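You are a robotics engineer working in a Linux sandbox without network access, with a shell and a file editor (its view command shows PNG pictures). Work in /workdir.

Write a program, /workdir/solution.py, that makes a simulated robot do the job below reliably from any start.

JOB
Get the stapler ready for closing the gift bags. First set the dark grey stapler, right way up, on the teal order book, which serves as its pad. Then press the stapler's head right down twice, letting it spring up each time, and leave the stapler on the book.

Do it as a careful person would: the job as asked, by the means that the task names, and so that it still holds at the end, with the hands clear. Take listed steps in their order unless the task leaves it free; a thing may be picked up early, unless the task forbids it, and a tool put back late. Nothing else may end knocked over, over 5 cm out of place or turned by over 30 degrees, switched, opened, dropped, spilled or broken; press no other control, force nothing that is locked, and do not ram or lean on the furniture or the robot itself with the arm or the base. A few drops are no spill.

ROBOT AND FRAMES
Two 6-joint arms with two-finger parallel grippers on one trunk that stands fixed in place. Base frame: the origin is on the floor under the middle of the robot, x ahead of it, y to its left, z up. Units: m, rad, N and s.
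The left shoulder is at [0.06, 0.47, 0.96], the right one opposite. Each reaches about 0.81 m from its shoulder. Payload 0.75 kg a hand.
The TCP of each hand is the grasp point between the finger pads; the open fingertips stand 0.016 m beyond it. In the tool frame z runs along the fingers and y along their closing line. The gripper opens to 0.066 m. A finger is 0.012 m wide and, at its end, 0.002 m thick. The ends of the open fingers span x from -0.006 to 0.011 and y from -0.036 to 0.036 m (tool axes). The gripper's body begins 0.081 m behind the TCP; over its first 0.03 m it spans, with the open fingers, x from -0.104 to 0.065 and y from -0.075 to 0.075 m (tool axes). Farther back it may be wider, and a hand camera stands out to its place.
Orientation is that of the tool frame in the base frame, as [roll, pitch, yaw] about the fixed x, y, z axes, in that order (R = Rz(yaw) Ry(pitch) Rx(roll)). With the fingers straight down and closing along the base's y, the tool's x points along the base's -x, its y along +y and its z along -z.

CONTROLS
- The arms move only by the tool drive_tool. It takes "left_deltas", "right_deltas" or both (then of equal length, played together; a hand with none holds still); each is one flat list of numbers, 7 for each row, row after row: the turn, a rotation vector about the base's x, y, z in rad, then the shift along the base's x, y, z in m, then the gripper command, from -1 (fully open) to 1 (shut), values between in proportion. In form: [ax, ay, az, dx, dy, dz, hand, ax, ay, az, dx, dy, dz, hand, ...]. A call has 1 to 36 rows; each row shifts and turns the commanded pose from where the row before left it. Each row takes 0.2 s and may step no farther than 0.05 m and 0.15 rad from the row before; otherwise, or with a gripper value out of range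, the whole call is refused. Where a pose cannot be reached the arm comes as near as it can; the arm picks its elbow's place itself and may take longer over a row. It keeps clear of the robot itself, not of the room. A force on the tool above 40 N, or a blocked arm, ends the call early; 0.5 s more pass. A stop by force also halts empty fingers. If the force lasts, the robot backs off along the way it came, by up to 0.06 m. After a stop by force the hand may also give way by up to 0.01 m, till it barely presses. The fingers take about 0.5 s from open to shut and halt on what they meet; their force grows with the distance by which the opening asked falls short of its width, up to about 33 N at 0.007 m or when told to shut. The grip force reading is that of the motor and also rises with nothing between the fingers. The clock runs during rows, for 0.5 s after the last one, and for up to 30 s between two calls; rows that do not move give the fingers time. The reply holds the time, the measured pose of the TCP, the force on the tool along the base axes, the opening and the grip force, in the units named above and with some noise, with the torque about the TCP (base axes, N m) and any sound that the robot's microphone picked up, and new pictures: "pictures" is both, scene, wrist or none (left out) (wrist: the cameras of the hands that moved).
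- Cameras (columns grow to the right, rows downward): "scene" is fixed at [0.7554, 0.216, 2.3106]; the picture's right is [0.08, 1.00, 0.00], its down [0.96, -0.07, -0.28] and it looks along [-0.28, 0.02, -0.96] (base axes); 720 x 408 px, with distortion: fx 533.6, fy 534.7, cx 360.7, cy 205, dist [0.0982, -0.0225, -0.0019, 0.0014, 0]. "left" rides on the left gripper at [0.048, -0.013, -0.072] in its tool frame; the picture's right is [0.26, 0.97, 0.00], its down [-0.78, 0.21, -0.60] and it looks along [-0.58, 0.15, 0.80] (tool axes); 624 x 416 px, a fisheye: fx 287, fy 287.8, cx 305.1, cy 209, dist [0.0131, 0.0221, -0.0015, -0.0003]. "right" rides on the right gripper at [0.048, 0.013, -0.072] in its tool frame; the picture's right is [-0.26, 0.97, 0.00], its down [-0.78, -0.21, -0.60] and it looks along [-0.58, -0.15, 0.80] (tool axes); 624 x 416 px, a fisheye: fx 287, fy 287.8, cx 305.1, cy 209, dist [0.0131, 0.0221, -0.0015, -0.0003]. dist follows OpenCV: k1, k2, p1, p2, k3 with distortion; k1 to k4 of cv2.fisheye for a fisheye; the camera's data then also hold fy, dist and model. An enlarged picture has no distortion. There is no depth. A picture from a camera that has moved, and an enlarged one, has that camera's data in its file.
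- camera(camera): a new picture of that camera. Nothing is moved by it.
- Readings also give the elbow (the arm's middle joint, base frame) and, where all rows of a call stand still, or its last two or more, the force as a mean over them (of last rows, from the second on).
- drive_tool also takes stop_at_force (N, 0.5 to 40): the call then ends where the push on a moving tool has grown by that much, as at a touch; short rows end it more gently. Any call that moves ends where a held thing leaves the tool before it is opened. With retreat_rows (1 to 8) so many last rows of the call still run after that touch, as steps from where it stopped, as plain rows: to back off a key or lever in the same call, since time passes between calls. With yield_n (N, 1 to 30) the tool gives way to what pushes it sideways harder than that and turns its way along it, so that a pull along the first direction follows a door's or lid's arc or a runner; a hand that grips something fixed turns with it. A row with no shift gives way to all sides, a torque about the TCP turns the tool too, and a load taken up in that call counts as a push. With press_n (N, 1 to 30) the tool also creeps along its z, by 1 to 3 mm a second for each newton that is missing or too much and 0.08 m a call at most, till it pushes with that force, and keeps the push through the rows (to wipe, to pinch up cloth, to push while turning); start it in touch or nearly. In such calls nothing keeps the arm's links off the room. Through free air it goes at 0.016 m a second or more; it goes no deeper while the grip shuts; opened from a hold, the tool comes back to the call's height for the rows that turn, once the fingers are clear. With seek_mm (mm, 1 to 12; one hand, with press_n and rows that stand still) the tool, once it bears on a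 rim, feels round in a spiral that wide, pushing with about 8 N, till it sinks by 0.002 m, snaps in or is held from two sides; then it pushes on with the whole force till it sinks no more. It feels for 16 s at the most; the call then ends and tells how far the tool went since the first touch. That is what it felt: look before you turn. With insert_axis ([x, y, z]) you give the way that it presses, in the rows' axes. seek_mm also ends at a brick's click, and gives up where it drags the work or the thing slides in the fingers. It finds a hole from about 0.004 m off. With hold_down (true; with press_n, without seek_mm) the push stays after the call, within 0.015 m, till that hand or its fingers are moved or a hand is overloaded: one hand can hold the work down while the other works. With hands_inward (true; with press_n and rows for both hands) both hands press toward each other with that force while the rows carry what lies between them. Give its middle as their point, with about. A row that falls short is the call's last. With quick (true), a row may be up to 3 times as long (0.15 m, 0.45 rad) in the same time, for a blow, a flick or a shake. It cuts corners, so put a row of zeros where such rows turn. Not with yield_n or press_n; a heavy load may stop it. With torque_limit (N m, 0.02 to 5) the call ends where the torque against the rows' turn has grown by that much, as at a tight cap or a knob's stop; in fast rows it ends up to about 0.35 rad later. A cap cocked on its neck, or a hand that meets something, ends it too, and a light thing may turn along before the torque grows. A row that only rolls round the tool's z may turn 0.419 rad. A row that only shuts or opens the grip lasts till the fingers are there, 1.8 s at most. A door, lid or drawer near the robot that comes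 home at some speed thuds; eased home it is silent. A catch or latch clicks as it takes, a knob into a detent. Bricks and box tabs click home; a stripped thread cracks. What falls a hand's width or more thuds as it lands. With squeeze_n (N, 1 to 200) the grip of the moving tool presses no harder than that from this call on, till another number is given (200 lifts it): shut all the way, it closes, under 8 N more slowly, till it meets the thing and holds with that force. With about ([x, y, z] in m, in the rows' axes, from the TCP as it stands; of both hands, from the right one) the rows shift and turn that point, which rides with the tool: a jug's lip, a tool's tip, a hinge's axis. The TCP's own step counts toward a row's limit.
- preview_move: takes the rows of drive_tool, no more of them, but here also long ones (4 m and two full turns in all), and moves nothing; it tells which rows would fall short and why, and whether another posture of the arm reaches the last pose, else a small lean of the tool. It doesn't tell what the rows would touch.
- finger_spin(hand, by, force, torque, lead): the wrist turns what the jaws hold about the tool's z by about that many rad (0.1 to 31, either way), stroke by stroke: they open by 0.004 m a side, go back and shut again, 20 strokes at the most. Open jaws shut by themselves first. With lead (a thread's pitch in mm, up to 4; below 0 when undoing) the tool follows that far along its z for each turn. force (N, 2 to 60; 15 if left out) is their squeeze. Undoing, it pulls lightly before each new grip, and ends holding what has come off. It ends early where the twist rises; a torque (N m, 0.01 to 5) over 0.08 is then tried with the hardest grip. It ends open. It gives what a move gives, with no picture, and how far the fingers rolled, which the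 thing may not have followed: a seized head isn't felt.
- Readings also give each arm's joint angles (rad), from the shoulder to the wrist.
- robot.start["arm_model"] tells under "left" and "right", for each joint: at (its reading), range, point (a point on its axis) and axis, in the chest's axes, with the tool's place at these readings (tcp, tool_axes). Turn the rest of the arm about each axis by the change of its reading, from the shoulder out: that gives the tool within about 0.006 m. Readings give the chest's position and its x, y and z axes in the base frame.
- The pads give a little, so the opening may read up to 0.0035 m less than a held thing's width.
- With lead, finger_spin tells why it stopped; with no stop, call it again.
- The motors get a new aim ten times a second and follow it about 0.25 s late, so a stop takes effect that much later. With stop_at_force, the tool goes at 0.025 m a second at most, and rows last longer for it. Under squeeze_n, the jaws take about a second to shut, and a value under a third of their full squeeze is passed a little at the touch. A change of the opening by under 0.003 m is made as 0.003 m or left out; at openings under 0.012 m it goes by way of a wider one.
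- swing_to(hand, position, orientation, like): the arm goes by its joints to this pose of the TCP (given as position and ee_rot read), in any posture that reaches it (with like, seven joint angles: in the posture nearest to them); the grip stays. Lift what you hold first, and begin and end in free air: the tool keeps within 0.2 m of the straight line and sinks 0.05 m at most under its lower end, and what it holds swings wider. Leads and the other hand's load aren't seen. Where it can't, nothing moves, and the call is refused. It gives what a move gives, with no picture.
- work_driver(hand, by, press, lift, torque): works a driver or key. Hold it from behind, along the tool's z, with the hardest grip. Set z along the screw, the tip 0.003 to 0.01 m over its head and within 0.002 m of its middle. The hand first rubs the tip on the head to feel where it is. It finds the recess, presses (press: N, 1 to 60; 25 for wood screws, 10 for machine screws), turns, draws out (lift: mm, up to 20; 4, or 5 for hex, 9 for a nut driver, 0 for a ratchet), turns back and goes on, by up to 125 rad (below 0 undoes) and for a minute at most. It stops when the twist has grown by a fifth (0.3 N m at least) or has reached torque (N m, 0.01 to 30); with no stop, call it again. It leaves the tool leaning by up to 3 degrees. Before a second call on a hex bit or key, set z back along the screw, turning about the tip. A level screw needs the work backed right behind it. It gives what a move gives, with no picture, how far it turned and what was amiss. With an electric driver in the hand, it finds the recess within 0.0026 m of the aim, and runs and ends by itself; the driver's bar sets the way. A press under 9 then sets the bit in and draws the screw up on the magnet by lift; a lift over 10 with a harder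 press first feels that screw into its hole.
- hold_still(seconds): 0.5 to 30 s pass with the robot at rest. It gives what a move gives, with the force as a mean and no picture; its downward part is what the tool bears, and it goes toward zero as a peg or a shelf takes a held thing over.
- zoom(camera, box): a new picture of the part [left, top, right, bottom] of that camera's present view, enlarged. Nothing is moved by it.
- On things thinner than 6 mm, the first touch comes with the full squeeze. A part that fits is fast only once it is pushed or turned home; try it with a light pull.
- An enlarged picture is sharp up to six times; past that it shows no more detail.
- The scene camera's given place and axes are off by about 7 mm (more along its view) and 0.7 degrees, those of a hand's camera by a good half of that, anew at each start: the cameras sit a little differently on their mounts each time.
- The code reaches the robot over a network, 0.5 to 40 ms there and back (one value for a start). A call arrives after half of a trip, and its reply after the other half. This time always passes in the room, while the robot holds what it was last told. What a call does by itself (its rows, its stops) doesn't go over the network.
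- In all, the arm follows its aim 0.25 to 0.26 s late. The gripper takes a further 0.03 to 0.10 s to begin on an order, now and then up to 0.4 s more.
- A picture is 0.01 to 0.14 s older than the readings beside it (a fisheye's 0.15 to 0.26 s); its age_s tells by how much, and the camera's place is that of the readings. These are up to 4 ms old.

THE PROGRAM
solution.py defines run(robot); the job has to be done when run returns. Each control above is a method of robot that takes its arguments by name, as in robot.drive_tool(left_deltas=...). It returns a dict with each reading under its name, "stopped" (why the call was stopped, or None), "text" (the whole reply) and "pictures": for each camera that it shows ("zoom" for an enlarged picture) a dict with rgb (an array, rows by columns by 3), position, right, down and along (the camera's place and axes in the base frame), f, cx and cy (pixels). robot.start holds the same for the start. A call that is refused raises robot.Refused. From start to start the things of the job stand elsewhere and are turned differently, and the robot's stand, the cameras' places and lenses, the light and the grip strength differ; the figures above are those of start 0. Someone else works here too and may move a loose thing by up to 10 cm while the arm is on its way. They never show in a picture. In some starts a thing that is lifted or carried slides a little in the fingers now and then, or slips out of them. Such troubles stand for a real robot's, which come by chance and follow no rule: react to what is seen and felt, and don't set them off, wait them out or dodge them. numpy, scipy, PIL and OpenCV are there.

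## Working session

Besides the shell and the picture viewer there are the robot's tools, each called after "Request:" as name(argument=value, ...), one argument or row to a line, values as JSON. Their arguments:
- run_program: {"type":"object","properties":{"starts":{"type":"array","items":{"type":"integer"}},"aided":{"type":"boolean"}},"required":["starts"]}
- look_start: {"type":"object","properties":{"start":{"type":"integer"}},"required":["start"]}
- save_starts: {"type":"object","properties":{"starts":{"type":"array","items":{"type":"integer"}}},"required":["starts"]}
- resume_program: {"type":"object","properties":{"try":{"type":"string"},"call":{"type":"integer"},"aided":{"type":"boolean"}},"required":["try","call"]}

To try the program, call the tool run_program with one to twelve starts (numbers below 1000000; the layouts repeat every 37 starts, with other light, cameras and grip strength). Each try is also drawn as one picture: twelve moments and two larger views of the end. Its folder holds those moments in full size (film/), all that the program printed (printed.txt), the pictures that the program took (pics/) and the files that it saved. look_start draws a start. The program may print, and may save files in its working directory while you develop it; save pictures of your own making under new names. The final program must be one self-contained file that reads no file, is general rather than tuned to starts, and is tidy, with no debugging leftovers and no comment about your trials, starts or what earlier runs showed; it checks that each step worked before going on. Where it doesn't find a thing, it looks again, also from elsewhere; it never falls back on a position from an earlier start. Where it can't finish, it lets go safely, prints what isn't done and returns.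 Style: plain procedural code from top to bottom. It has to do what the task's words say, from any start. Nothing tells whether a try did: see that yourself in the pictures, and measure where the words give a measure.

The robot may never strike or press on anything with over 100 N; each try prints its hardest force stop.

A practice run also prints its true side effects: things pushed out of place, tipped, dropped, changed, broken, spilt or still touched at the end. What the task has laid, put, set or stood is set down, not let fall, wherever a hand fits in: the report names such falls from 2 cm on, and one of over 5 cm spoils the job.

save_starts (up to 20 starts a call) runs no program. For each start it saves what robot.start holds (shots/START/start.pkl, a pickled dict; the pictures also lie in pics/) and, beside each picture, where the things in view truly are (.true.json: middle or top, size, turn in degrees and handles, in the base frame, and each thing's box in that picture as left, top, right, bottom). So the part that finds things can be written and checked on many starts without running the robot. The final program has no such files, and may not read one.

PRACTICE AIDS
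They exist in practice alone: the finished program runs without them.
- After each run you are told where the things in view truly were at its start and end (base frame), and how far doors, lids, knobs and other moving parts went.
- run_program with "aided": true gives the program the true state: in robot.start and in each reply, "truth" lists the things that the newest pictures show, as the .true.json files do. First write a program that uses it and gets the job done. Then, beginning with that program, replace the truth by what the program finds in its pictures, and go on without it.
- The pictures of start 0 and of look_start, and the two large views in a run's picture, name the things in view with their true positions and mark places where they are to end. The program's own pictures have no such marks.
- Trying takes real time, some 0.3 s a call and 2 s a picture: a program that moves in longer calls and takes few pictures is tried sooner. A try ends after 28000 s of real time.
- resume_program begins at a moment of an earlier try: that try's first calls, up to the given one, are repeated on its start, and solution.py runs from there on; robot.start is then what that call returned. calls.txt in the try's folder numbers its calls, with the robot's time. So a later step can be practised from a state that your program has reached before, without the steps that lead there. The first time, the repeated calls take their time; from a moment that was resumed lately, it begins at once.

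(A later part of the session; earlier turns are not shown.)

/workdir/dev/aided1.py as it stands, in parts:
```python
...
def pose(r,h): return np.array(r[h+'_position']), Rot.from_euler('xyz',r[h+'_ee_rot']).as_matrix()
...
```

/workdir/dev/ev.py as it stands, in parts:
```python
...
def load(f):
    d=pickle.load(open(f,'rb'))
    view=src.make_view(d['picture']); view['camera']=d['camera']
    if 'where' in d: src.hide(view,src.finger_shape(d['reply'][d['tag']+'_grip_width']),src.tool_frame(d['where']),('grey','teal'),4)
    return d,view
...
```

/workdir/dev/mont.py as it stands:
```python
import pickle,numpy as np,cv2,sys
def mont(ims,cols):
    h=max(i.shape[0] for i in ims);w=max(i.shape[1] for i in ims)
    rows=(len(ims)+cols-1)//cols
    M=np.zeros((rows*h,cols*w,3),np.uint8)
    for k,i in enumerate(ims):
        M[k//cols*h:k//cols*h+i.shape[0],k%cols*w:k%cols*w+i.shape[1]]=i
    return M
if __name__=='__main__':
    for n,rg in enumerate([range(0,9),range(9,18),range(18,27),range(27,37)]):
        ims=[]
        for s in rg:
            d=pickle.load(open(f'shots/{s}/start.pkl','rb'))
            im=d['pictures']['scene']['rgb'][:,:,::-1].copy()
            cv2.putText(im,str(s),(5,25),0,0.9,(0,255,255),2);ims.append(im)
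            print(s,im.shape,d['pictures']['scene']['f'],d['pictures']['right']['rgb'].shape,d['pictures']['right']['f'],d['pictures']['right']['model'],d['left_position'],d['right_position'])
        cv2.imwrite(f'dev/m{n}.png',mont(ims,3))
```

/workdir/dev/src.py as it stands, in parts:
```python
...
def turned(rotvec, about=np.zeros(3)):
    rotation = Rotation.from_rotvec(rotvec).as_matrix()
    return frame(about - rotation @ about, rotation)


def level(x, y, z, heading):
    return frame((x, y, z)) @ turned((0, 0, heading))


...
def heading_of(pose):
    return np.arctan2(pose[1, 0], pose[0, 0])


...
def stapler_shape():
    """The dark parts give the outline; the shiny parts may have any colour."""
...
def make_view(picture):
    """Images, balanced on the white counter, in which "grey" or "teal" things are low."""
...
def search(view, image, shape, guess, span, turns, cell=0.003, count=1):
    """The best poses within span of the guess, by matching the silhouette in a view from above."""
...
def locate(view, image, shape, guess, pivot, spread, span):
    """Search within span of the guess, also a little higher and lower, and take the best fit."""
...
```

View /workdir/dev/v.png

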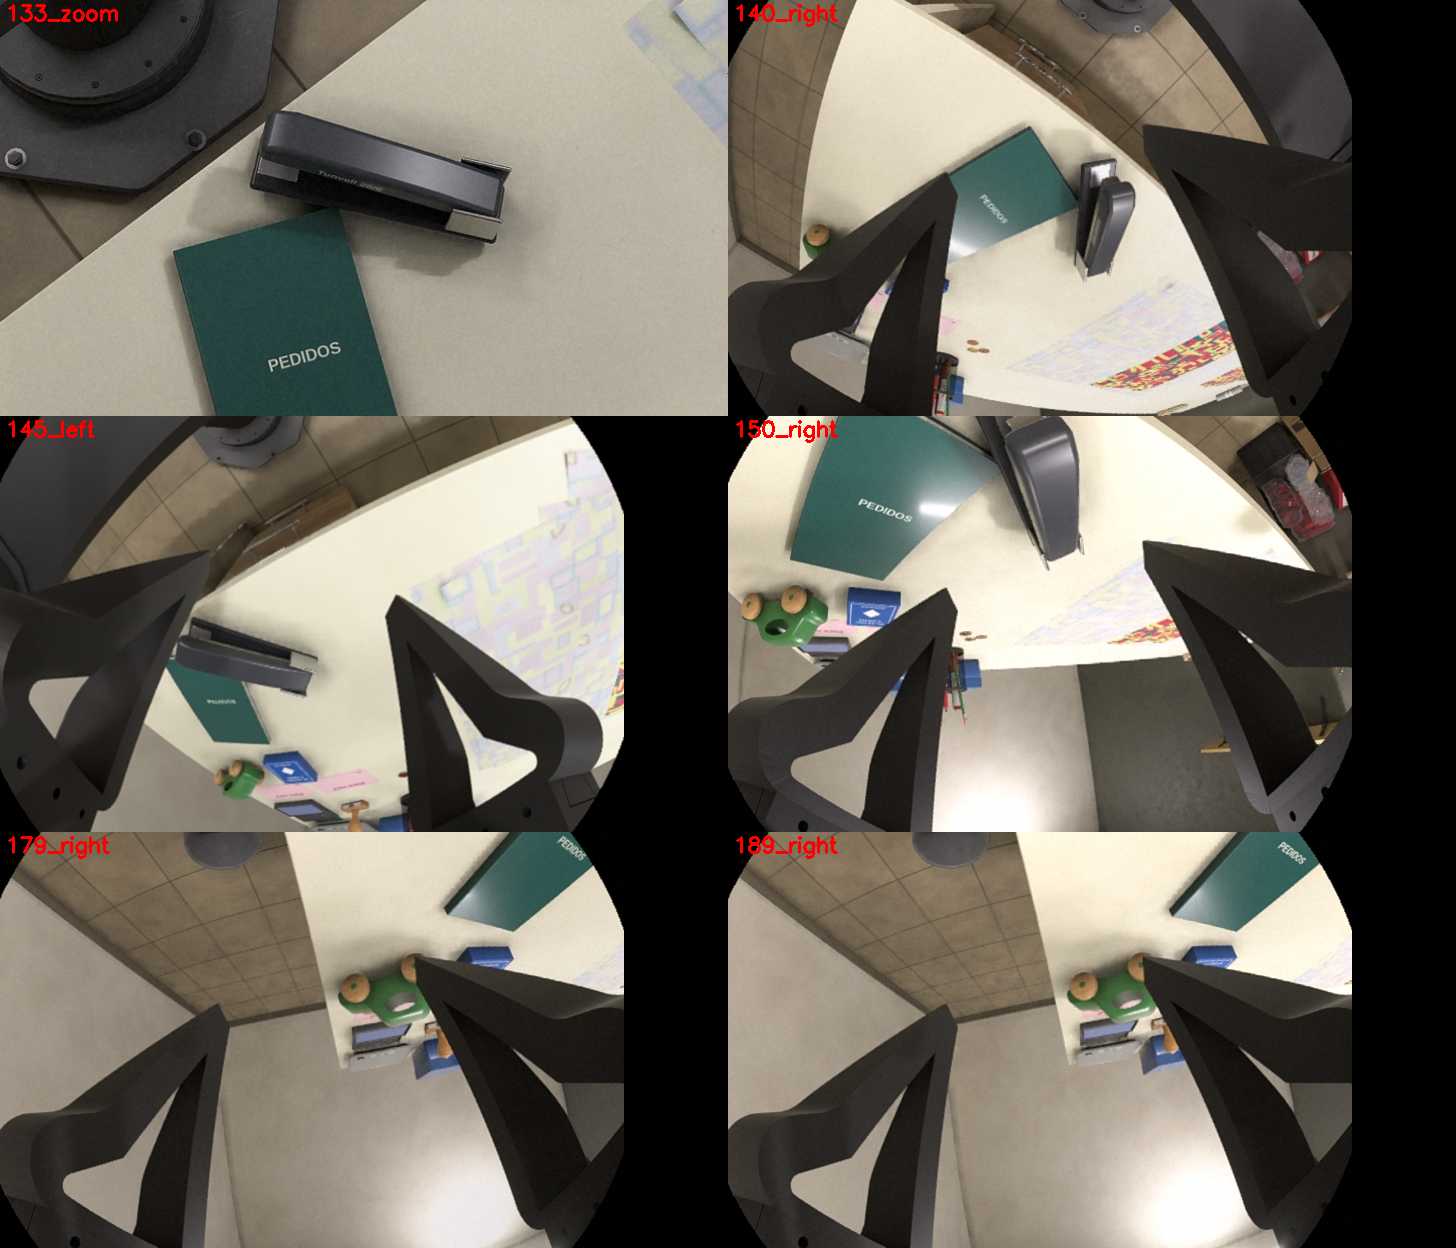

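```bash
cd /workdir; cat runs/026_start1000/pics/133_zoom.json | head -c 600; echo; cat > dev/t6.py <<'EOF'
import sys,json,numpy as np,cv2,builtins,time
sys.path.insert(0,'dev')
from src import *
print=builtins.print
def pic(p):
    d=json.load(open(p+'.json')); d['rgb']=cv2.imread(p+'.png')[:,:,::-1].copy(); return d
p='runs/026_start1000/pics/'
for sc in (132,172):
    view=make_view(pic(p+'%d_scene'%sc)); shape=stapler_shape()
    spread, turns = np.array([0.02, 0.02, 0.006, 0.02, 0.02, 0.1]), np.radians(np.arange(0, 180, 10))
    for k,rough in enumerate(search(view,'grey',shape,level(0.5,0,0.9245,0),0.42,turns,0.004,3)):
        near=make_view(pic(p+'%d_zoom'%(sc+1+k))); print(sc,k,np.round(rough[:3,3],3),round(np.degrees(heading_of(rough))))
        for end in (0,np.pi):
            for roll in (0,-0.2,0.2,-0.4,0.4):
                t=time.time(); r=locate(near,'grey',shape,rough@turned((0,0,end))@turned((roll,0,0)),rough[:3,3],spread,0.025)
                print('   end %.0f roll %.1f: sh %.2f n %d mis %.2f'%(end,roll,r.share,r.count,r.misfit),np.round(r.pose[:3,3],3),np.round(Rotation.from_matrix(r.pose[:3,:3]).as_euler('ZYX',degrees=True)),'%.1fs'%(time.time()-t))
EOF
python3 dev/t6.py; python3 - <<'EOF'
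import cv2,sys
sys.path.insert(0,'/workdir/dev')
from mont import mont
p='/workdir/runs/026_start1000/pics/'
cv2.imwrite('/workdir/dev/v.png',mont([cv2.resize(cv2.imread(p+n+'.png'),(640,363)) for n in ['172_scene','173_zoom','174_zoom','175_zoom']],2))
EOF
```

```text
{"position": [0.4817, -0.1075, 1.8314], "right": [0.6132, 0.79, 0.0], "down": [0.7787, -0.6044, -0.1681], "along": [-0.1328, 0.1031, -0.9858], "f": 1497.8, "cx": 241.9, "cy": 118.9, "age_s": 0.131}
132 0 [0.448 0.012 0.924] 40
   end 0 roll 0.0: sh 0.45 n 105 mis 1.91 [0.447 0.016 0.916] [34. -0. -0.] 0.8s
   end 0 roll -0.2: sh 0.48 n 113 mis 1.84 [0.452 0.007 0.932] [ 31.  -3. -13.] 0.8s
   end 0 roll 0.2: sh 0.49 n 106 mis 1.83 [0.446 0.017 0.914] [35.  0. 11.] 0.8s
   end 0 roll -0.4: sh 0.60 n 141 mis 1.56 [0.441 0.024 0.926] [ 39.  -4. -22.] 0.7s
   end 0 roll 0.4: sh 0.51 n 126 mis 1.91 [0.448 0.015 0.933] [36.  1. 26.] 0.7s
   end 3 roll 0.0: sh 0.46 n 101 mis 1.84 [0.449 0.015 0.931] [-142.   -0.    0.] 0.7s
   end 3 roll -0.2: sh 0.49 n 98 mis 1.74 [0.448 0.015 0.933] [-144.   -0.  -11.] 0.7s
   end 3 roll 0.2: sh 0.27 n 64 mis 2.45 [0.453 0.009 0.929] [-147.    3.   13.] 0.7s
   end 3 roll -0.4: sh 0.50 n 114 mis 1.79 [0.448 0.015 0.932] [-144.   -1.  -23.] 0.7s
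   end 3 roll 0.4: sh 0.29 n 69 mis 2.44 [0.447 0.012 0.904] [-155.    4.   22.] 0.7s
132 1 [ 0.528 -0.3    0.924] 0
   end 0 roll 0.0: sh 0.66 n 128 mis 1.22 [ 0.53  -0.304  0.938] [-0. -0.  0.] 0.7s
   end 0 roll -0.2: sh 0.59 n 102 mis 1.40 [ 0.53  -0.305  0.935] [ -0.  -0. -11.] 0.6s
   end 0 roll 0.2: sh 0.68 n 132 mis 1.18 [ 0.53  -0.304  0.935] [-0.  0. 10.] 0.6s
   end 0 roll -0.4: sh 0.56 n 111 mis 1.59 [ 0.529 -0.308  0.929] [ -2.   0. -21.] 0.7s
   end 0 roll 0.4: sh 0.68 n 129 mis 1.17 [ 0.53  -0.301  0.936] [-0.  0. 23.] 0.7s
   end 3 roll 0.0: sh 0.64 n 136 mis 1.30 [ 0.529 -0.306  0.927] [180.   2.  -0.] 0.7s
   end 3 roll -0.2: sh 0.65 n 142 mis 1.32 [ 0.529 -0.303  0.938] [180.   2. -12.] 0.7s
   end 3 roll 0.2: sh 0.56 n 105 mis 1.47 [ 0.529 -0.309  0.915] [180.  -0.  11.] 0.7s
   end 3 roll -0.4: sh 0.65 n 148 mis 1.32 [ 0.529 -0.302  0.935] [180.   2. -23.] 0.6s
   end 3 roll 0.4: sh 0.53 n 108 mis 1.68 [ 0.529 -0.309  0.935] [-178.    1.   24.] 0.6s
132 2 [ 0.352 -0.04   0.924] 90
   end 0 roll 0.0: sh 0.54 n 122 mis 1.68 [ 0.347 -0.045  0.913] [89. -4.  0.] 0.6s
   end 0 roll -0.2: sh 0.53 n 124 mis 1.69 [ 0.348 -0.046  0.916] [ 89.  -4. -12.] 0.6s
   end 0 roll 0.2: sh 0.48 n 100 mis 1.82 [ 0.346 -0.046  0.911] [89. -3. 13.] 0.7s
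   end 0 roll -0.4: sh 0.53 n 125 mis 1.68 [ 0.349 -0.045  0.913] [ 89.  -3. -23.] 0.6s
   end 0 roll 0.4: sh 0.41 n 97 mis 1.99 [ 0.341 -0.047  0.914] [91. -2. 22.] 0.6s
   end 3 roll 0.0: sh 0.52 n 116 mis 1.57 [ 0.347 -0.045  0.917] [-91.  -0.  -0.] 0.6s
   end 3 roll -0.2: sh 0.52 n 104 mis 1.59 [ 0.346 -0.045  0.915] [-90.  -0. -11.] 0.6s
   end 3 roll 0.2: sh 0.50 n 114 mis 1.65 [ 0.348 -0.045  0.916] [-91.   0.  11.] 0.7s
   end 3 roll -0.4: sh 0.42 n 95 mis 1.95 [ 0.342 -0.045  0.917] [-93.   1. -22.] 0.6s
   end 3 roll 0.4: sh 0.45 n 106 mis 1.81 [ 0.352 -0.035  0.939] [-90.  -0.  24.] 0.6s
172 0 [0.448 0.012 0.924] 40
   end 0 roll 0.0: sh 0.41 n 97 mis 1.97 [0.447 0.016 0.916] [34. -0.  0.] 0.6s
   end 0 roll -0.2: sh 0.48 n 113 mis 1.84 [0.452 0.007 0.931] [ 31.  -3. -12.] 0.7s
   end 0 roll 0.2: sh 0.47 n 101 mis 1.85 [0.446 0.017 0.915] [35.  0. 11.] 0.7s
   end 0 roll -0.4: sh 0.48 n 110 mis 1.97 [0.45  0.007 0.902] [ 30.  -4. -19.] 0.7s
   end 0 roll 0.4: sh 0.50 n 122 mis 1.90 [0.448 0.016 0.931] [36.  1. 26.] 0.6s
   end 3 roll 0.0: sh 0.43 n 95 mis 1.90 [0.449 0.015 0.931] [-142.   -0.    0.] 0.7s
   end 3 roll -0.2: sh 0.46 n 92 mis 1.82 [0.448 0.015 0.932] [-144.   -0.  -11.] 0.7s
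   end 3 roll 0.2: sh 0.25 n 58 mis 2.49 [0.453 0.009 0.929] [-146.    3.   13.] 0.7s
   end 3 roll -0.4: sh 0.51 n 114 mis 1.79 [0.448 0.016 0.931] [-144.   -1.  -22.] 0.7s
   end 3 roll 0.4: sh 0.29 n 71 mis 2.44 [0.447 0.012 0.904] [-155.    4.   22.] 0.7s
172 1 [ 0.528 -0.3    0.924] 0
   end 0 roll 0.0: sh 0.68 n 131 mis 1.19 [ 0.53  -0.303  0.94 ] [-0. -0.  0.] 0.6s
   end 0 roll -0.2: sh 0.62 n 108 mis 1.36 [ 0.53  -0.304  0.939] [ -0.  -0. -11.] 0.6s
   end 0 roll 0.2: sh 0.68 n 134 mis 1.15 [ 0.529 -0.306  0.924] [-0. -0. 11.] 0.6s
   end 0 roll -0.4: sh 0.57 n 113 mis 1.53 [ 0.529 -0.308  0.932] [ -2.  -1. -23.] 0.6s
   end 0 roll 0.4: sh 0.67 n 129 mis 1.13 [ 0.529 -0.303  0.926] [-0.  0. 23.] 0.6s
   end 3 roll 0.0: sh 0.66 n 140 mis 1.25 [ 0.529 -0.306  0.93 ] [180.   1.   0.] 0.6s
   end 3 roll -0.2: sh 0.64 n 140 mis 1.30 [ 0.529 -0.305  0.925] [180.   2. -12.] 0.6s
   end 3 roll 0.2: sh 0.58 n 108 mis 1.43 [ 0.529 -0.306  0.931] [180.  -0.  11.] 0.6s
   end 3 roll -0.4: sh 0.66 n 150 mis 1.29 [ 0.529 -0.304  0.921] [180.   2. -23.] 0.6s
   end 3 roll 0.4: sh 0.59 n 119 mis 1.48 [ 0.529 -0.309  0.932] [-178.    0.   24.] 0.6s
172 2 [ 0.352 -0.04   0.924] 90
   end 0 roll 0.0: sh 0.53 n 122 mis 1.69 [ 0.347 -0.046  0.917] [89. -4.  0.] 0.7s
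   end 0 roll -0.2: sh 0.53 n 124 mis 1.70 [ 0.35  -0.049  0.936] [ 89.  -4. -12.] 0.6s
   end 0 roll 0.2: sh 0.45 n 94 mis 1.82 [ 0.348 -0.048  0.924] [89. -2. 12.] 0.6s
   end 0 roll -0.4: sh 0.53 n 126 mis 1.67 [ 0.35  -0.046  0.92 ] [ 89.  -3. -23.] 0.6s
   end 0 roll 0.4: sh 0.43 n 101 mis 1.95 [ 0.343 -0.05   0.931] [92. -2. 23.] 0.7s
   end 3 roll 0.0: sh 0.51 n 112 mis 1.58 [ 0.349 -0.047  0.931] [-90.  -0.   0.] 0.7s
   end 3 roll -0.2: sh 0.51 n 102 mis 1.63 [ 0.346 -0.043  0.908] [-90.  -0. -11.] 0.7s
   end 3 roll 0.2: sh 0.48 n 112 mis 1.68 [ 0.348 -0.045  0.917] [-91.   0.  11.] 0.7s
   end 3 roll -0.4: sh 0.42 n 94 mis 1.97 [ 0.341 -0.043  0.911] [-93.   0. -23.] 0.7s
   end 3 roll 0.4: sh 0.46 n 106 mis 1.72 [ 0.35  -0.045  0.924] [-91.   0.  23.] 0.7s
```

View /workdir/dev/v.png

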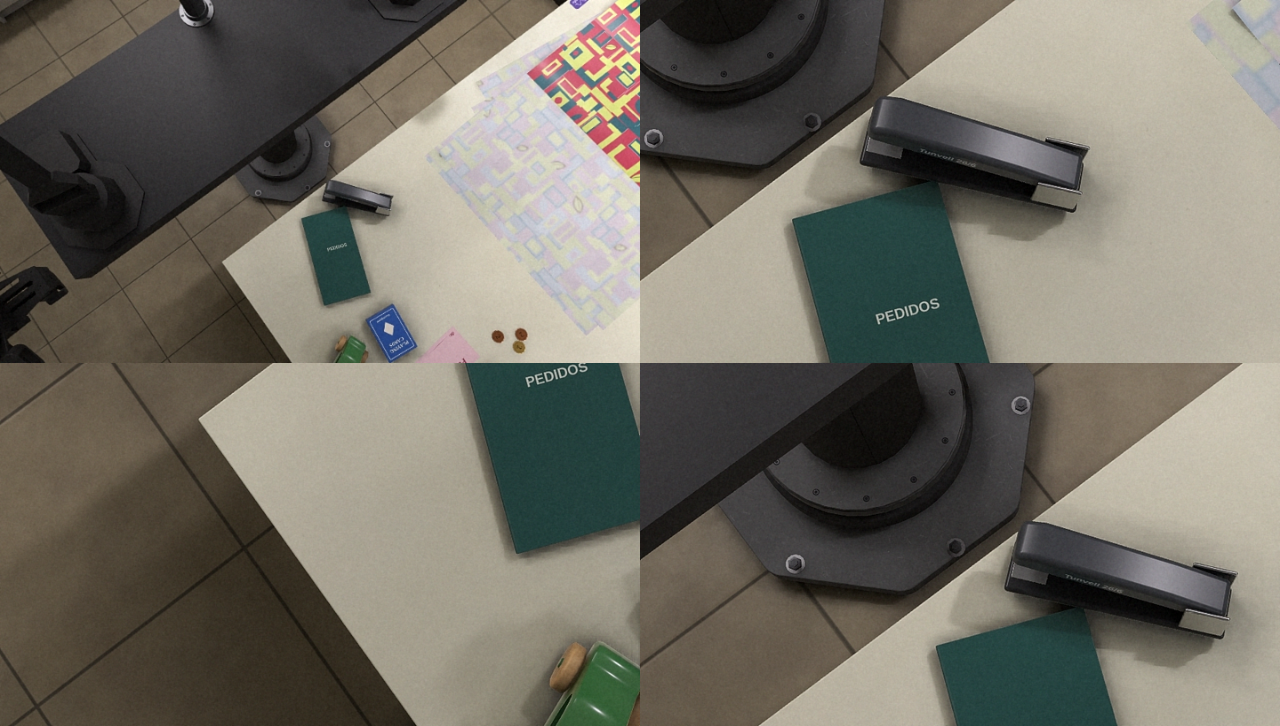

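```bash
cd /workdir; md5sum solution.py; wc -l dev/src.py; cp dev/src.py dev/src_v8.py; sed -n 1,420p dev/src.py
```

```text
214a33a478a29b169ac197f74e9ff9c5  solution.py
947 dev/src.py
"""Set the stapler on the order book, press its head right down twice, and leave it there.

The scene camera says roughly where things are. The hand camera, by fitting the outlines of
known shapes, says where the hand truly is relative to them. A hand pose is the vector
(x, y, z, heading, lean, roll); the pose of a thing is a 4x4 matrix.
"""
import itertools
from collections import namedtuple

import cv2
import numpy as np
from scipy.optimize import least_squares
from scipy.spatial import ConvexHull
from scipy.spatial.transform import Rotation
import pickle  #DBG
DBG_NO_SCENE = False  #DBG
DBG_DROP = False  #DBG

HANDS = ("left", "right")
OPEN, SHUT = -1.0, 1.0
COUNTER = 0.92                        # height of the counter top
BOOK_HALF = np.array([0.095, 0.051])  # half length and half width of the book
BOOK_THICK = 0.009
FOOT = np.array([(x, y, 0.0) for x in (-0.075, 0.075) for y in (-0.019, 0.019)])
THUMB_SPOT = np.array([0.055, 0.0, 0.054])  # in the stapler's frame: x towards its nose, z up
FINGERTIP = np.array([0.004, 0.0, 0.016])  # end of the shut fingers, in the tool frame
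WRIST = 0.2                           # from the wrist's centre to the TCP
EASY_STRETCH, FULL_STRETCH = 0.578, 0.6  # from the shoulder to the wrist's centre
PRESS_STRETCHES = (0.5, 0.52, 0.535, 0.55)  # a bent elbow leaves more of the force for the push
CARRY_HEIGHT = 0.034                  # of the stapler's foot over the counter
FIRM = 37.0                           # a push just short of the force at which the arm stops
FINGERS_DOWN = np.diag([-1.0, 1.0, -1.0])
LOOKOUTS = (("right", 0.34, -0.14), ("left", 0.34, 0.16), ("right", 0.34, -0.3), ("left", 0.46, 0.22),
            ("right", 0.44, -0.08), ("left", 0.32, 0.3))

# A fitted pose, the share and the number of outline points that edges confirm, and a mean error in pixels.
Fit = namedtuple("Fit", "pose share count misfit")


# ---------------------------------------------------------------- geometry

def wrap(angle):
    return (angle + np.pi) % (2 * np.pi) - np.pi


def unit(v):
    return v / np.linalg.norm(v, axis=-1, keepdims=True)


def frame(position=(0, 0, 0), rotation=np.eye(3)):
    pose = np.eye(4)
    pose[:3, :3], pose[:3, 3] = rotation, position
    return pose


def turned(rotvec, about=np.zeros(3)):
    rotation = Rotation.from_rotvec(rotvec).as_matrix()
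    return frame(about - rotation @ about, rotation)


def level(x, y, z, heading):
    return frame((x, y, z)) @ turned((0, 0, heading))


def apply(pose, points):
    return points @ pose[:3, :3].T + pose[:3, 3]


def heading_of(pose):
    return np.arctan2(pose[1, 0], pose[0, 0])


def tool_frame(q):
    return frame(q[:3], Rotation.from_euler("ZXY", [q[3], q[5], -q[4]]).as_matrix() @ FINGERS_DOWN)


def tool_vector(pose, near_heading):
    heading, roll, lean = Rotation.from_matrix(pose[:3, :3] @ FINGERS_DOWN).as_euler("ZXY")
    return np.array([*pose[:3, 3], near_heading + wrap(heading - near_heading), -lean, roll])


# ---------------------------------------------------------------- shapes

def solid(points):
    """A convex body: its corners, its face planes, and for each edge its faces and ends."""
    points = np.array(points, float)
    hull = ConvexHull(points)
    edges = np.array([(f, g, *np.intersect1d(hull.simplices[f], hull.simplices[g]))
                      for f in range(len(hull.simplices)) for g in hull.neighbors[f] if g > f])
    return {"points": points, "planes": hull.equations, "faces": edges[:, :2], "ends": edges[:, 2:]}


def box(xs, ys, zs):
    return list(itertools.product(xs, ys, zs))


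def stapler_shape():
    """The dark parts give the outline; the shiny parts may have any colour."""
    head = [(x, side * (half - inset), z)
            for x, low, top, half in ((-0.070, 0.0196, 0.0307, 0.0142), (-0.035, 0.0238, 0.0384, 0.0142),
                                      (0.056, 0.0346, 0.0541, 0.0142), (0.068, 0.0360, 0.0513, 0.0142),
                                      (0.0723, 0.0365, 0.0474, 0.0119))
            for inset, z in ((0, low), (0, top - 0.005), (0.0015, top - 0.0015), (0.005, top))
            for side in (-1, 1)]
    magazine = [(x, y, z + 0.14 * x) for x, y, z in box((-0.06, 0.067), (-0.012, 0.012), (0.0184, 0.0284))]
    base = box((-0.075, 0.075), (-0.017, 0.017), (0, 0.003)) + box((-0.073, 0.073), (-0.019, 0.019), (0, 0.003))
    return {"dark": [solid(base), solid(head)],
            "shiny": [solid(box((-0.073, -0.042), (-0.0185, -0.0145), (0.004, 0.035))),
                      solid(box((-0.073, -0.042), (0.0145, 0.0185), (0.004, 0.035))),
                      solid(box((0.048, 0.070), (-0.011, 0.011), (0.003, 0.007))),
                      solid(magazine)],
            "middle": 0.025}


def book_shape():
    x, y = BOOK_HALF
    return {"dark": [solid(box((-x, x), (-y, y), (-0.001, 0)))], "shiny": [], "middle": 0.0}


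def finger_shape(width):
    """In the tool frame: the wedges at the fingers' ends, and the bulkier roots behind them."""
    end = [(-0.001, 0, 0.016), (0.0088, 0, 0.016), (-0.001, 0.0022, 0.016), (0.0088, 0.0022, 0.016)]
    waist = [(-0.0152, 0.004, -0.024), (0.0167, 0.004, -0.024), (-0.0152, 0.02, -0.024), (0.0167, 0.02, -0.024)]
    root = waist + box((-0.032, 0.026), (0.008, 0.045), (-0.07,))
    knuckle = box((0.0, 0.026), (0.004, 0.045), (-0.028, -0.06))
    pair = [[solid([(x, side * (width / 2 + y), z) for x, y, z in part]) for side in (-1, 1)]
            for part in (end + waist, root, knuckle)]
    return {"dark": pair[0], "shiny": pair[1] + pair[2]}


def covers(bodies, eye, points, grow=0.0):
    """Whether the line of sight from the eye through each point meets one of the bodies."""
    met = np.zeros(points.shape[:-1], bool)
    for body in bodies:
        gap = body["planes"][:, :3] @ eye + body["planes"][:, 3] - grow
        rate = (points - eye) @ body["planes"][:, :3].T + 1e-12
        met |= np.where(rate < 0, -gap / rate, 0).max(-1) < np.where(rate > 0, -gap / rate, np.inf).min(-1)
    return met


def outline(body, eye):
    """Points on a body's outline, and edge directions such that sight x direction points outward."""
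    front = body["planes"][:, :3] @ eye + body["planes"][:, 3] > 0
    ends = body["ends"][front[body["faces"][:, 0]] != front[body["faces"][:, 1]]]
    first, along = body["points"][ends[:, 0]], np.diff(body["points"][ends], axis=1)[:, 0]
    counts = np.maximum(1, np.round(np.linalg.norm(along, axis=1) / 0.0015)).astype(int)
    along = np.repeat(along, counts, axis=0)
    share = np.concatenate([(np.arange(n) + 0.5) / n for n in counts])
    points = np.repeat(first, counts, axis=0) + along * share[:, None]
    outward = np.sum(np.cross(points - eye, along) * (points - body["points"].mean(0)), axis=1)
    return points, along * np.sign(outward)[:, None]


# ---------------------------------------------------------------- pictures

def camera_frame(picture):
    axes = np.column_stack([picture["right"], picture["down"], picture["along"]])
    return frame(picture["position"], Rotation.from_matrix(axes).as_matrix())


def project(picture, points):
    """Pixels of points that are given in the camera's frame."""
    x, y, z = np.moveaxis(points, -1, 0)
    k = picture.get("dist")
    if picture.get("model") == "fisheye":
        r = np.hypot(x, y) + 1e-12
        a = np.minimum(np.arctan2(r, z), 1.6)
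        scale = a * (1 + k[0] * a ** 2 + k[1] * a ** 4 + k[2] * a ** 6 + k[3] * a ** 8) / r
        u, v = x * scale, y * scale
    else:
        u, v = x / np.maximum(z, 1e-3), y / np.maximum(z, 1e-3)
        if k is not None:
            r = np.minimum(u * u + v * v, 1.0)
            scale = 1 + k[0] * r + k[1] * r ** 2 + k[4] * r ** 3
            u, v = (u * scale + 2 * k[2] * u * v + k[3] * (r + 2 * u * u),
                    v * scale + 2 * k[3] * u * v + k[2] * (r + 2 * v * v))
    return np.stack([picture["cx"] + picture["f"] * u,
                     picture["cy"] + picture.get("fy", picture["f"]) * v], axis=-1)


def sample(view, image, points):
    """The image's values at a 2D array of camera-frame points; NaN where nothing is seen."""
    pixels = project(view["picture"], points).astype(np.float32)
    return cv2.remap(view[image], pixels[..., 0], pixels[..., 1], cv2.INTER_LINEAR,
                     borderMode=cv2.BORDER_CONSTANT, borderValue=np.nan)


def make_view(picture):
    """Images, balanced on the white counter, in which "grey" or "teal" things are low."""
    rgb = cv2.GaussianBlur(picture["rgb"].astype(np.float32), (0, 0), 0.7)
    least = rgb.min(axis=2)
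    low, high = np.percentile(least, [85, 96])
    rgb /= np.maximum(np.median(rgb[(least >= low) & (least <= high)], axis=0), 1.0)
    red, green, blue = np.moveaxis(rgb, 2, 0)
    light = rgb.mean(axis=2)
    teal = (np.minimum(green, 1.2 * blue) - red - 2 * np.maximum(blue - 1.2 * green, 0)) / (light + 0.1)
    not_grey = light + 2 * np.maximum(np.abs(green - red) / (light + 0.1) - 0.06, 0)
    view = {"picture": picture, "camera": camera_frame(picture),
            "grey": 1.26 * np.sqrt(np.minimum(not_grey, 0.9)) - 0.37,  # the root weakens shadows' edges
            "teal": 0.9 - 2.4 * np.clip(teal, 0, 0.25),
            "bare": np.where(np.abs(green - red) + np.abs(green - blue) < 0.16, light, 0).astype(np.float32)}
    if picture.get("model") == "fisheye":
        rows, columns = np.indices(light.shape)
        rim = np.hypot(columns - light.shape[1] / 2, rows - light.shape[0] / 2) > 0.5 * light.shape[1]
        view["grey"][rim] = view["teal"][rim] = np.nan
    return view


def hide(view, shape, pose, images, margin):
    """Blank out what a shape at this pose covers."""
    to_camera = np.linalg.inv(view["camera"]) @ pose
    eye = np.linalg.inv(to_camera)[:3, 3]
    mask = np.zeros(view["grey"].shape, np.uint8)
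    for body in shape["dark"] + shape["shiny"]:
        pixels = project(view["picture"], apply(to_camera, outline(body, eye)[0]))
        cv2.fillConvexPoly(mask, cv2.convexHull(pixels.round().astype(np.int32)), 1)
    mask = cv2.dilate(mask, cv2.getStructuringElement(cv2.MORPH_ELLIPSE, (2 * margin + 1,) * 2))
    for image in images:
        view[image] = np.where(mask > 0, np.nan, view[image]).astype(np.float32)


def floor_grid(centre, half, cell):
    steps = np.arange(-round(half / cell), round(half / cell) + 1) * cell
    x, y = np.meshgrid(steps, steps, indexing="ij")
    return np.stack([x, y, np.zeros_like(x)], axis=-1) + centre


def search(view, image, shape, guess, span, turns, cell=0.003, count=1):
    """The best poses within span of the guess, by matching the silhouette in a view from above."""
    centre = apply(guess, np.array([0, 0, shape["middle"]]))
    half = round(0.13 / cell) * cell
    ground = floor_grid(centre, half + round(span / cell) * cell, cell)
    seen = sample(view, image, apply(np.linalg.inv(view["camera"]), ground))
    likeness = np.nan_to_num(np.clip((0.62 - seen) / 0.25, -1, 1))
    patch = floor_grid(centre, half, cell)
    poses, scores = [], []
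    for turn in turns:
        pose = guess @ turned((0, 0, turn))
        eye, points = (apply(np.linalg.inv(pose), p) for p in (view["camera"][:3, 3], patch))
        inside, shiny = covers(shape["dark"], eye, points), covers(shape["shiny"], eye, points)
        near = cv2.dilate((inside | shiny).astype(np.uint8), np.ones((3, 3)), iterations=round(0.012 / cell))
        ring = (near > 0) & ~inside & ~shiny
        template = inside / max(inside.sum(), 1) - ring / max(ring.sum(), 1)
        poses.append(pose)
        scores.append(cv2.matchTemplate(likeness, template.astype(np.float32), cv2.TM_CCORR))
    scores, found, gap = np.array(scores), [], round(0.05 / cell)
    for _ in range(count):
        k, i, j = np.unravel_index(scores.argmax(), scores.shape)
        shift = (np.array([i, j]) - scores.shape[1] // 2) * cell
        found.append(frame((*shift, 0)) @ poses[k])
        scores[:, max(0, i - gap):i + gap, max(0, j - gap):j + gap] = -np.inf
    return found


def find_edges(view, image, shape, pose, reach):
    """For each visible outline point, the nearby line of sight where the image steps up outward."""
    to_camera = np.linalg.inv(view["camera"]) @ pose
    eye = np.linalg.inv(to_camera)[:3, 3]
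    parts = []
    for body in shape["dark"]:
        points, along = outline(body, eye)
        others = [other for other in shape["dark"] if other is not body]
        hidden = covers(others, eye, points) | covers(shape["shiny"], eye, points, 0.0007)
        free = ~hidden & (np.linalg.norm(points - eye, axis=1) > 0.05)
        parts.append((points[free], along[free]))
    points, along = (np.concatenate(column) for column in zip(*parts))
    sight = unit(apply(to_camera, points))
    outward = unit(np.cross(sight, along @ to_camera[:3, :3].T)) / view["picture"]["f"]
    offsets = np.arange(-reach - 2, reach + 2.1, 0.5)
    profile = sample(view, image, sight[:, None] + outward[:, None] * offsets[:, None])
    step, offsets = np.nan_to_num(profile[:, 6:] - profile[:, :-6]), offsets[3:-3]
    best = np.argmax((step * np.exp(-0.5 * (offsets / reach) ** 2))[:, 1:-1], axis=1) + 1
    before, peak, after = (step[np.arange(len(best)), best + d] for d in (-1, 0, 1))
    offset = offsets[best] + 0.25 * np.clip((before - after) / np.minimum(before - 2 * peak + after, -1e-6), -2, 2)
    middle = profile.shape[1] // 2
    seen = np.isfinite(profile[:, middle - 5:middle + 6]).all(axis=1)
    return {"points": points[seen], "along": along[seen], "offset": offset[seen],
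            "sharp": peak[seen] > 0.08, "rays": unit(sight + outward * offset[:, None])[seen]}


def misses(view, pose, points, along, rays):
    """By how many pixels the lines of sight pass the edges of a shape at this pose."""
    to_camera = np.linalg.inv(view["camera"]) @ pose
    normals = unit(np.cross(apply(to_camera, points), along @ to_camera[:3, :3].T))
    return np.sum(normals * rays, axis=1) * view["picture"]["f"]


def fit(view, image, shape, guess, pivot, spread, widest=18):
    """Shift and turn a shape about the pivot, within about spread, till its outline fits.

    A wide look for edges can be caught by shadows and a narrow one can fall short: both are tried.
    """
    def posed(x):
        change = x * spread
        return frame(change[:3]) @ turned(change[3:], pivot) @ guess

    def errors(x, edges, noise):
        return np.concatenate([misses(view, posed(x), *edges) / noise, x])

    def loss(squares):
        robust = np.array([np.log1p(squares), 1 / (1 + squares), -1 / (1 + squares) ** 2])
        robust[:, -6:] = [squares[-6:], np.ones(6), np.zeros(6)]
        return robust

    results = []
    for reaches in ([r for r in (30, 24, 18, 12, 8, 5, 3) if r <= widest], (8, 6, 4, 3)):
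        x = np.zeros(6)
        for reach in reaches:
            found = find_edges(view, image, shape, posed(x), reach)
            edges = [found[key][found["sharp"]] for key in ("points", "along", "rays")]
            x = least_squares(errors, x, args=(edges, 0.5 + reach / 2.5), loss=loss, max_nfev=15).x
        found = find_edges(view, image, shape, posed(x), 4)
        gaps = np.append(np.where(found["sharp"], np.minimum(np.abs(found["offset"]), 3), 3), 3)
        results.append(Fit(posed(x), np.mean(gaps < 2), np.sum(gaps < 2), gaps.mean() + 0.04 * np.linalg.norm(x)))
    return min(results, key=lambda result: result.misfit)


# ---------------------------------------------------------------- moving the arms

def reading(rig, hand):
    reply = rig["reply"]
    rotation = Rotation.from_euler("xyz", reply[hand + "_ee_rot"]).as_matrix()
    return tool_vector(frame(reply[hand + "_position"], rotation), rig["command"][hand][3])


def force(rig, hand):
    return np.array(rig["reply"][hand + "_contact_force"])


def where(rig, hand):
    """The hand's true pose, as far as the pictures have told it."""
    return reading(rig, hand) + rig["bias"][hand]


def finger_axis(q):
    heading, lean, roll = q[..., 3], q[..., 4], q[..., 5]
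    ahead, aside = np.sin(lean), np.cos(lean) * np.sin(roll)
    return np.stack([ahead * np.cos(heading) - aside * np.sin(heading),
                     ahead * np.sin(heading) + aside * np.cos(heading),
                     -np.cos(lean) * np.cos(roll)], axis=-1)


def shoulder_to_wrist(rig, hand, q, standoff=0.0):
    return q[..., :3] - (WRIST + standoff) * finger_axis(q) - rig["shoulder"][hand]


def stretch(rig, hand, q, standoff=0.0):
    return np.linalg.norm(shoulder_to_wrist(rig, hand, q, standoff), axis=-1)


def bearing(rig, hand, point):
    offset = point[..., :2] - rig["shoulder"][hand][:2]
    return np.arctan2(offset[..., 1], offset[..., 0])


def facing(rig, hand, point, heading):
    """The same heading, counted from the arm's own direction so that the wrist never winds up."""
    outward = bearing(rig, hand, point)
    return outward + wrap(heading - outward)


def pulled_in(rig, hand, q, limit=FULL_STRETCH):
    """The pose, shifted level towards the shoulder if the arm would stretch beyond the limit."""
    arm = shoulder_to_wrist(rig, hand, q)
    excess = np.hypot(*arm[:2]) - np.sqrt(max(limit ** 2 - arm[2] ** 2, 0.01))
    return q - np.array([*unit(arm[:2]), 0, 0, 0, 0]) * max(excess, 0)


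def tilted_to_reach(rig, hand, q, leans, most_roll, standoff=0.0, limit=EASY_STRETCH):
    """The pose, drawn back along the fingers by standoff and tilted just enough to be in reach."""
    changes = np.array([(0, 0, 0, 0, lean - q[4], roll) for lean in [q[4], *leans]
                        for roll in np.linspace(-most_roll, most_roll, 41)])
    excess = np.maximum(stretch(rig, hand, q + changes - rig["bias"][hand], standoff) - limit, 0)
    best = q + changes[np.argmin(np.hypot(changes[:, 4], 1.3 * changes[:, 5]) + 30 * excess)]
    best[:3] -= standoff * finger_axis(best)
    return best


def drive(rig, hand, goal, step=0.035, pause=0):
    """Take the commanded pose straight to the goal. False if the arm stopped on the way."""
    start = rig["command"][hand]
    change = goal - start
    count = int(np.ceil(max(np.linalg.norm(change[:3]) / step, np.abs(change[3:]).sum() / (3.5 * step), 1)))
    path = [start] + [pulled_in(rig, hand, start + change * (i + 1) / count) for i in range(count)]
    path += path[-1:] * pause
    while len(path) > 1:
        part, path = path[:37], path[36:]
        rows = []
        for a, b in zip(part, part[1:]):
            turn = Rotation.from_matrix(tool_frame(b)[:3, :3] @ tool_frame(a)[:3, :3].T).as_rotvec()
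            rows += [*turn, *(b - a)[:3], rig["grip"][hand]]
        try:
            rig["reply"] = rig["robot"].drive_tool(**{hand + "_deltas": list(map(float, rows))}, pictures="none")
        except rig["robot"].Refused as refusal:
            print("A move was refused:", refusal)
            return False
        rig["command"][hand] = part[-1]
        dbg_move(rig, hand)  #DBG
        if rig["reply"]["stopped"] or "out of reach" in rig["reply"]["text"]:
            rig["command"][hand] = reading(rig, hand)
            return False
    return True


def travel(rig, hand, target):
    """A long move through free air to a true pose."""
    for _ in range(3):
        if drive(rig, hand, target - rig["bias"][hand], pause=1):
            return True
    return False


def settle(rig, hand, target, tolerance=0.003, tries=4, limit=FULL_STRETCH):
    """Bring the hand to a true pose; the command leads by as much as the soft joints trail."""
    aim = pulled_in(rig, hand, target - rig["bias"][hand], limit)
    most_lead = np.array([0.015, 0.015, 0.035, 0.06, 0.06, 0.06])
    for _ in range(tries):
        lead = np.clip(rig["command"][hand] - reading(rig, hand), -most_lead, most_lead)
        if not drive(rig, hand, aim + lead, step=0.02):
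            return
```

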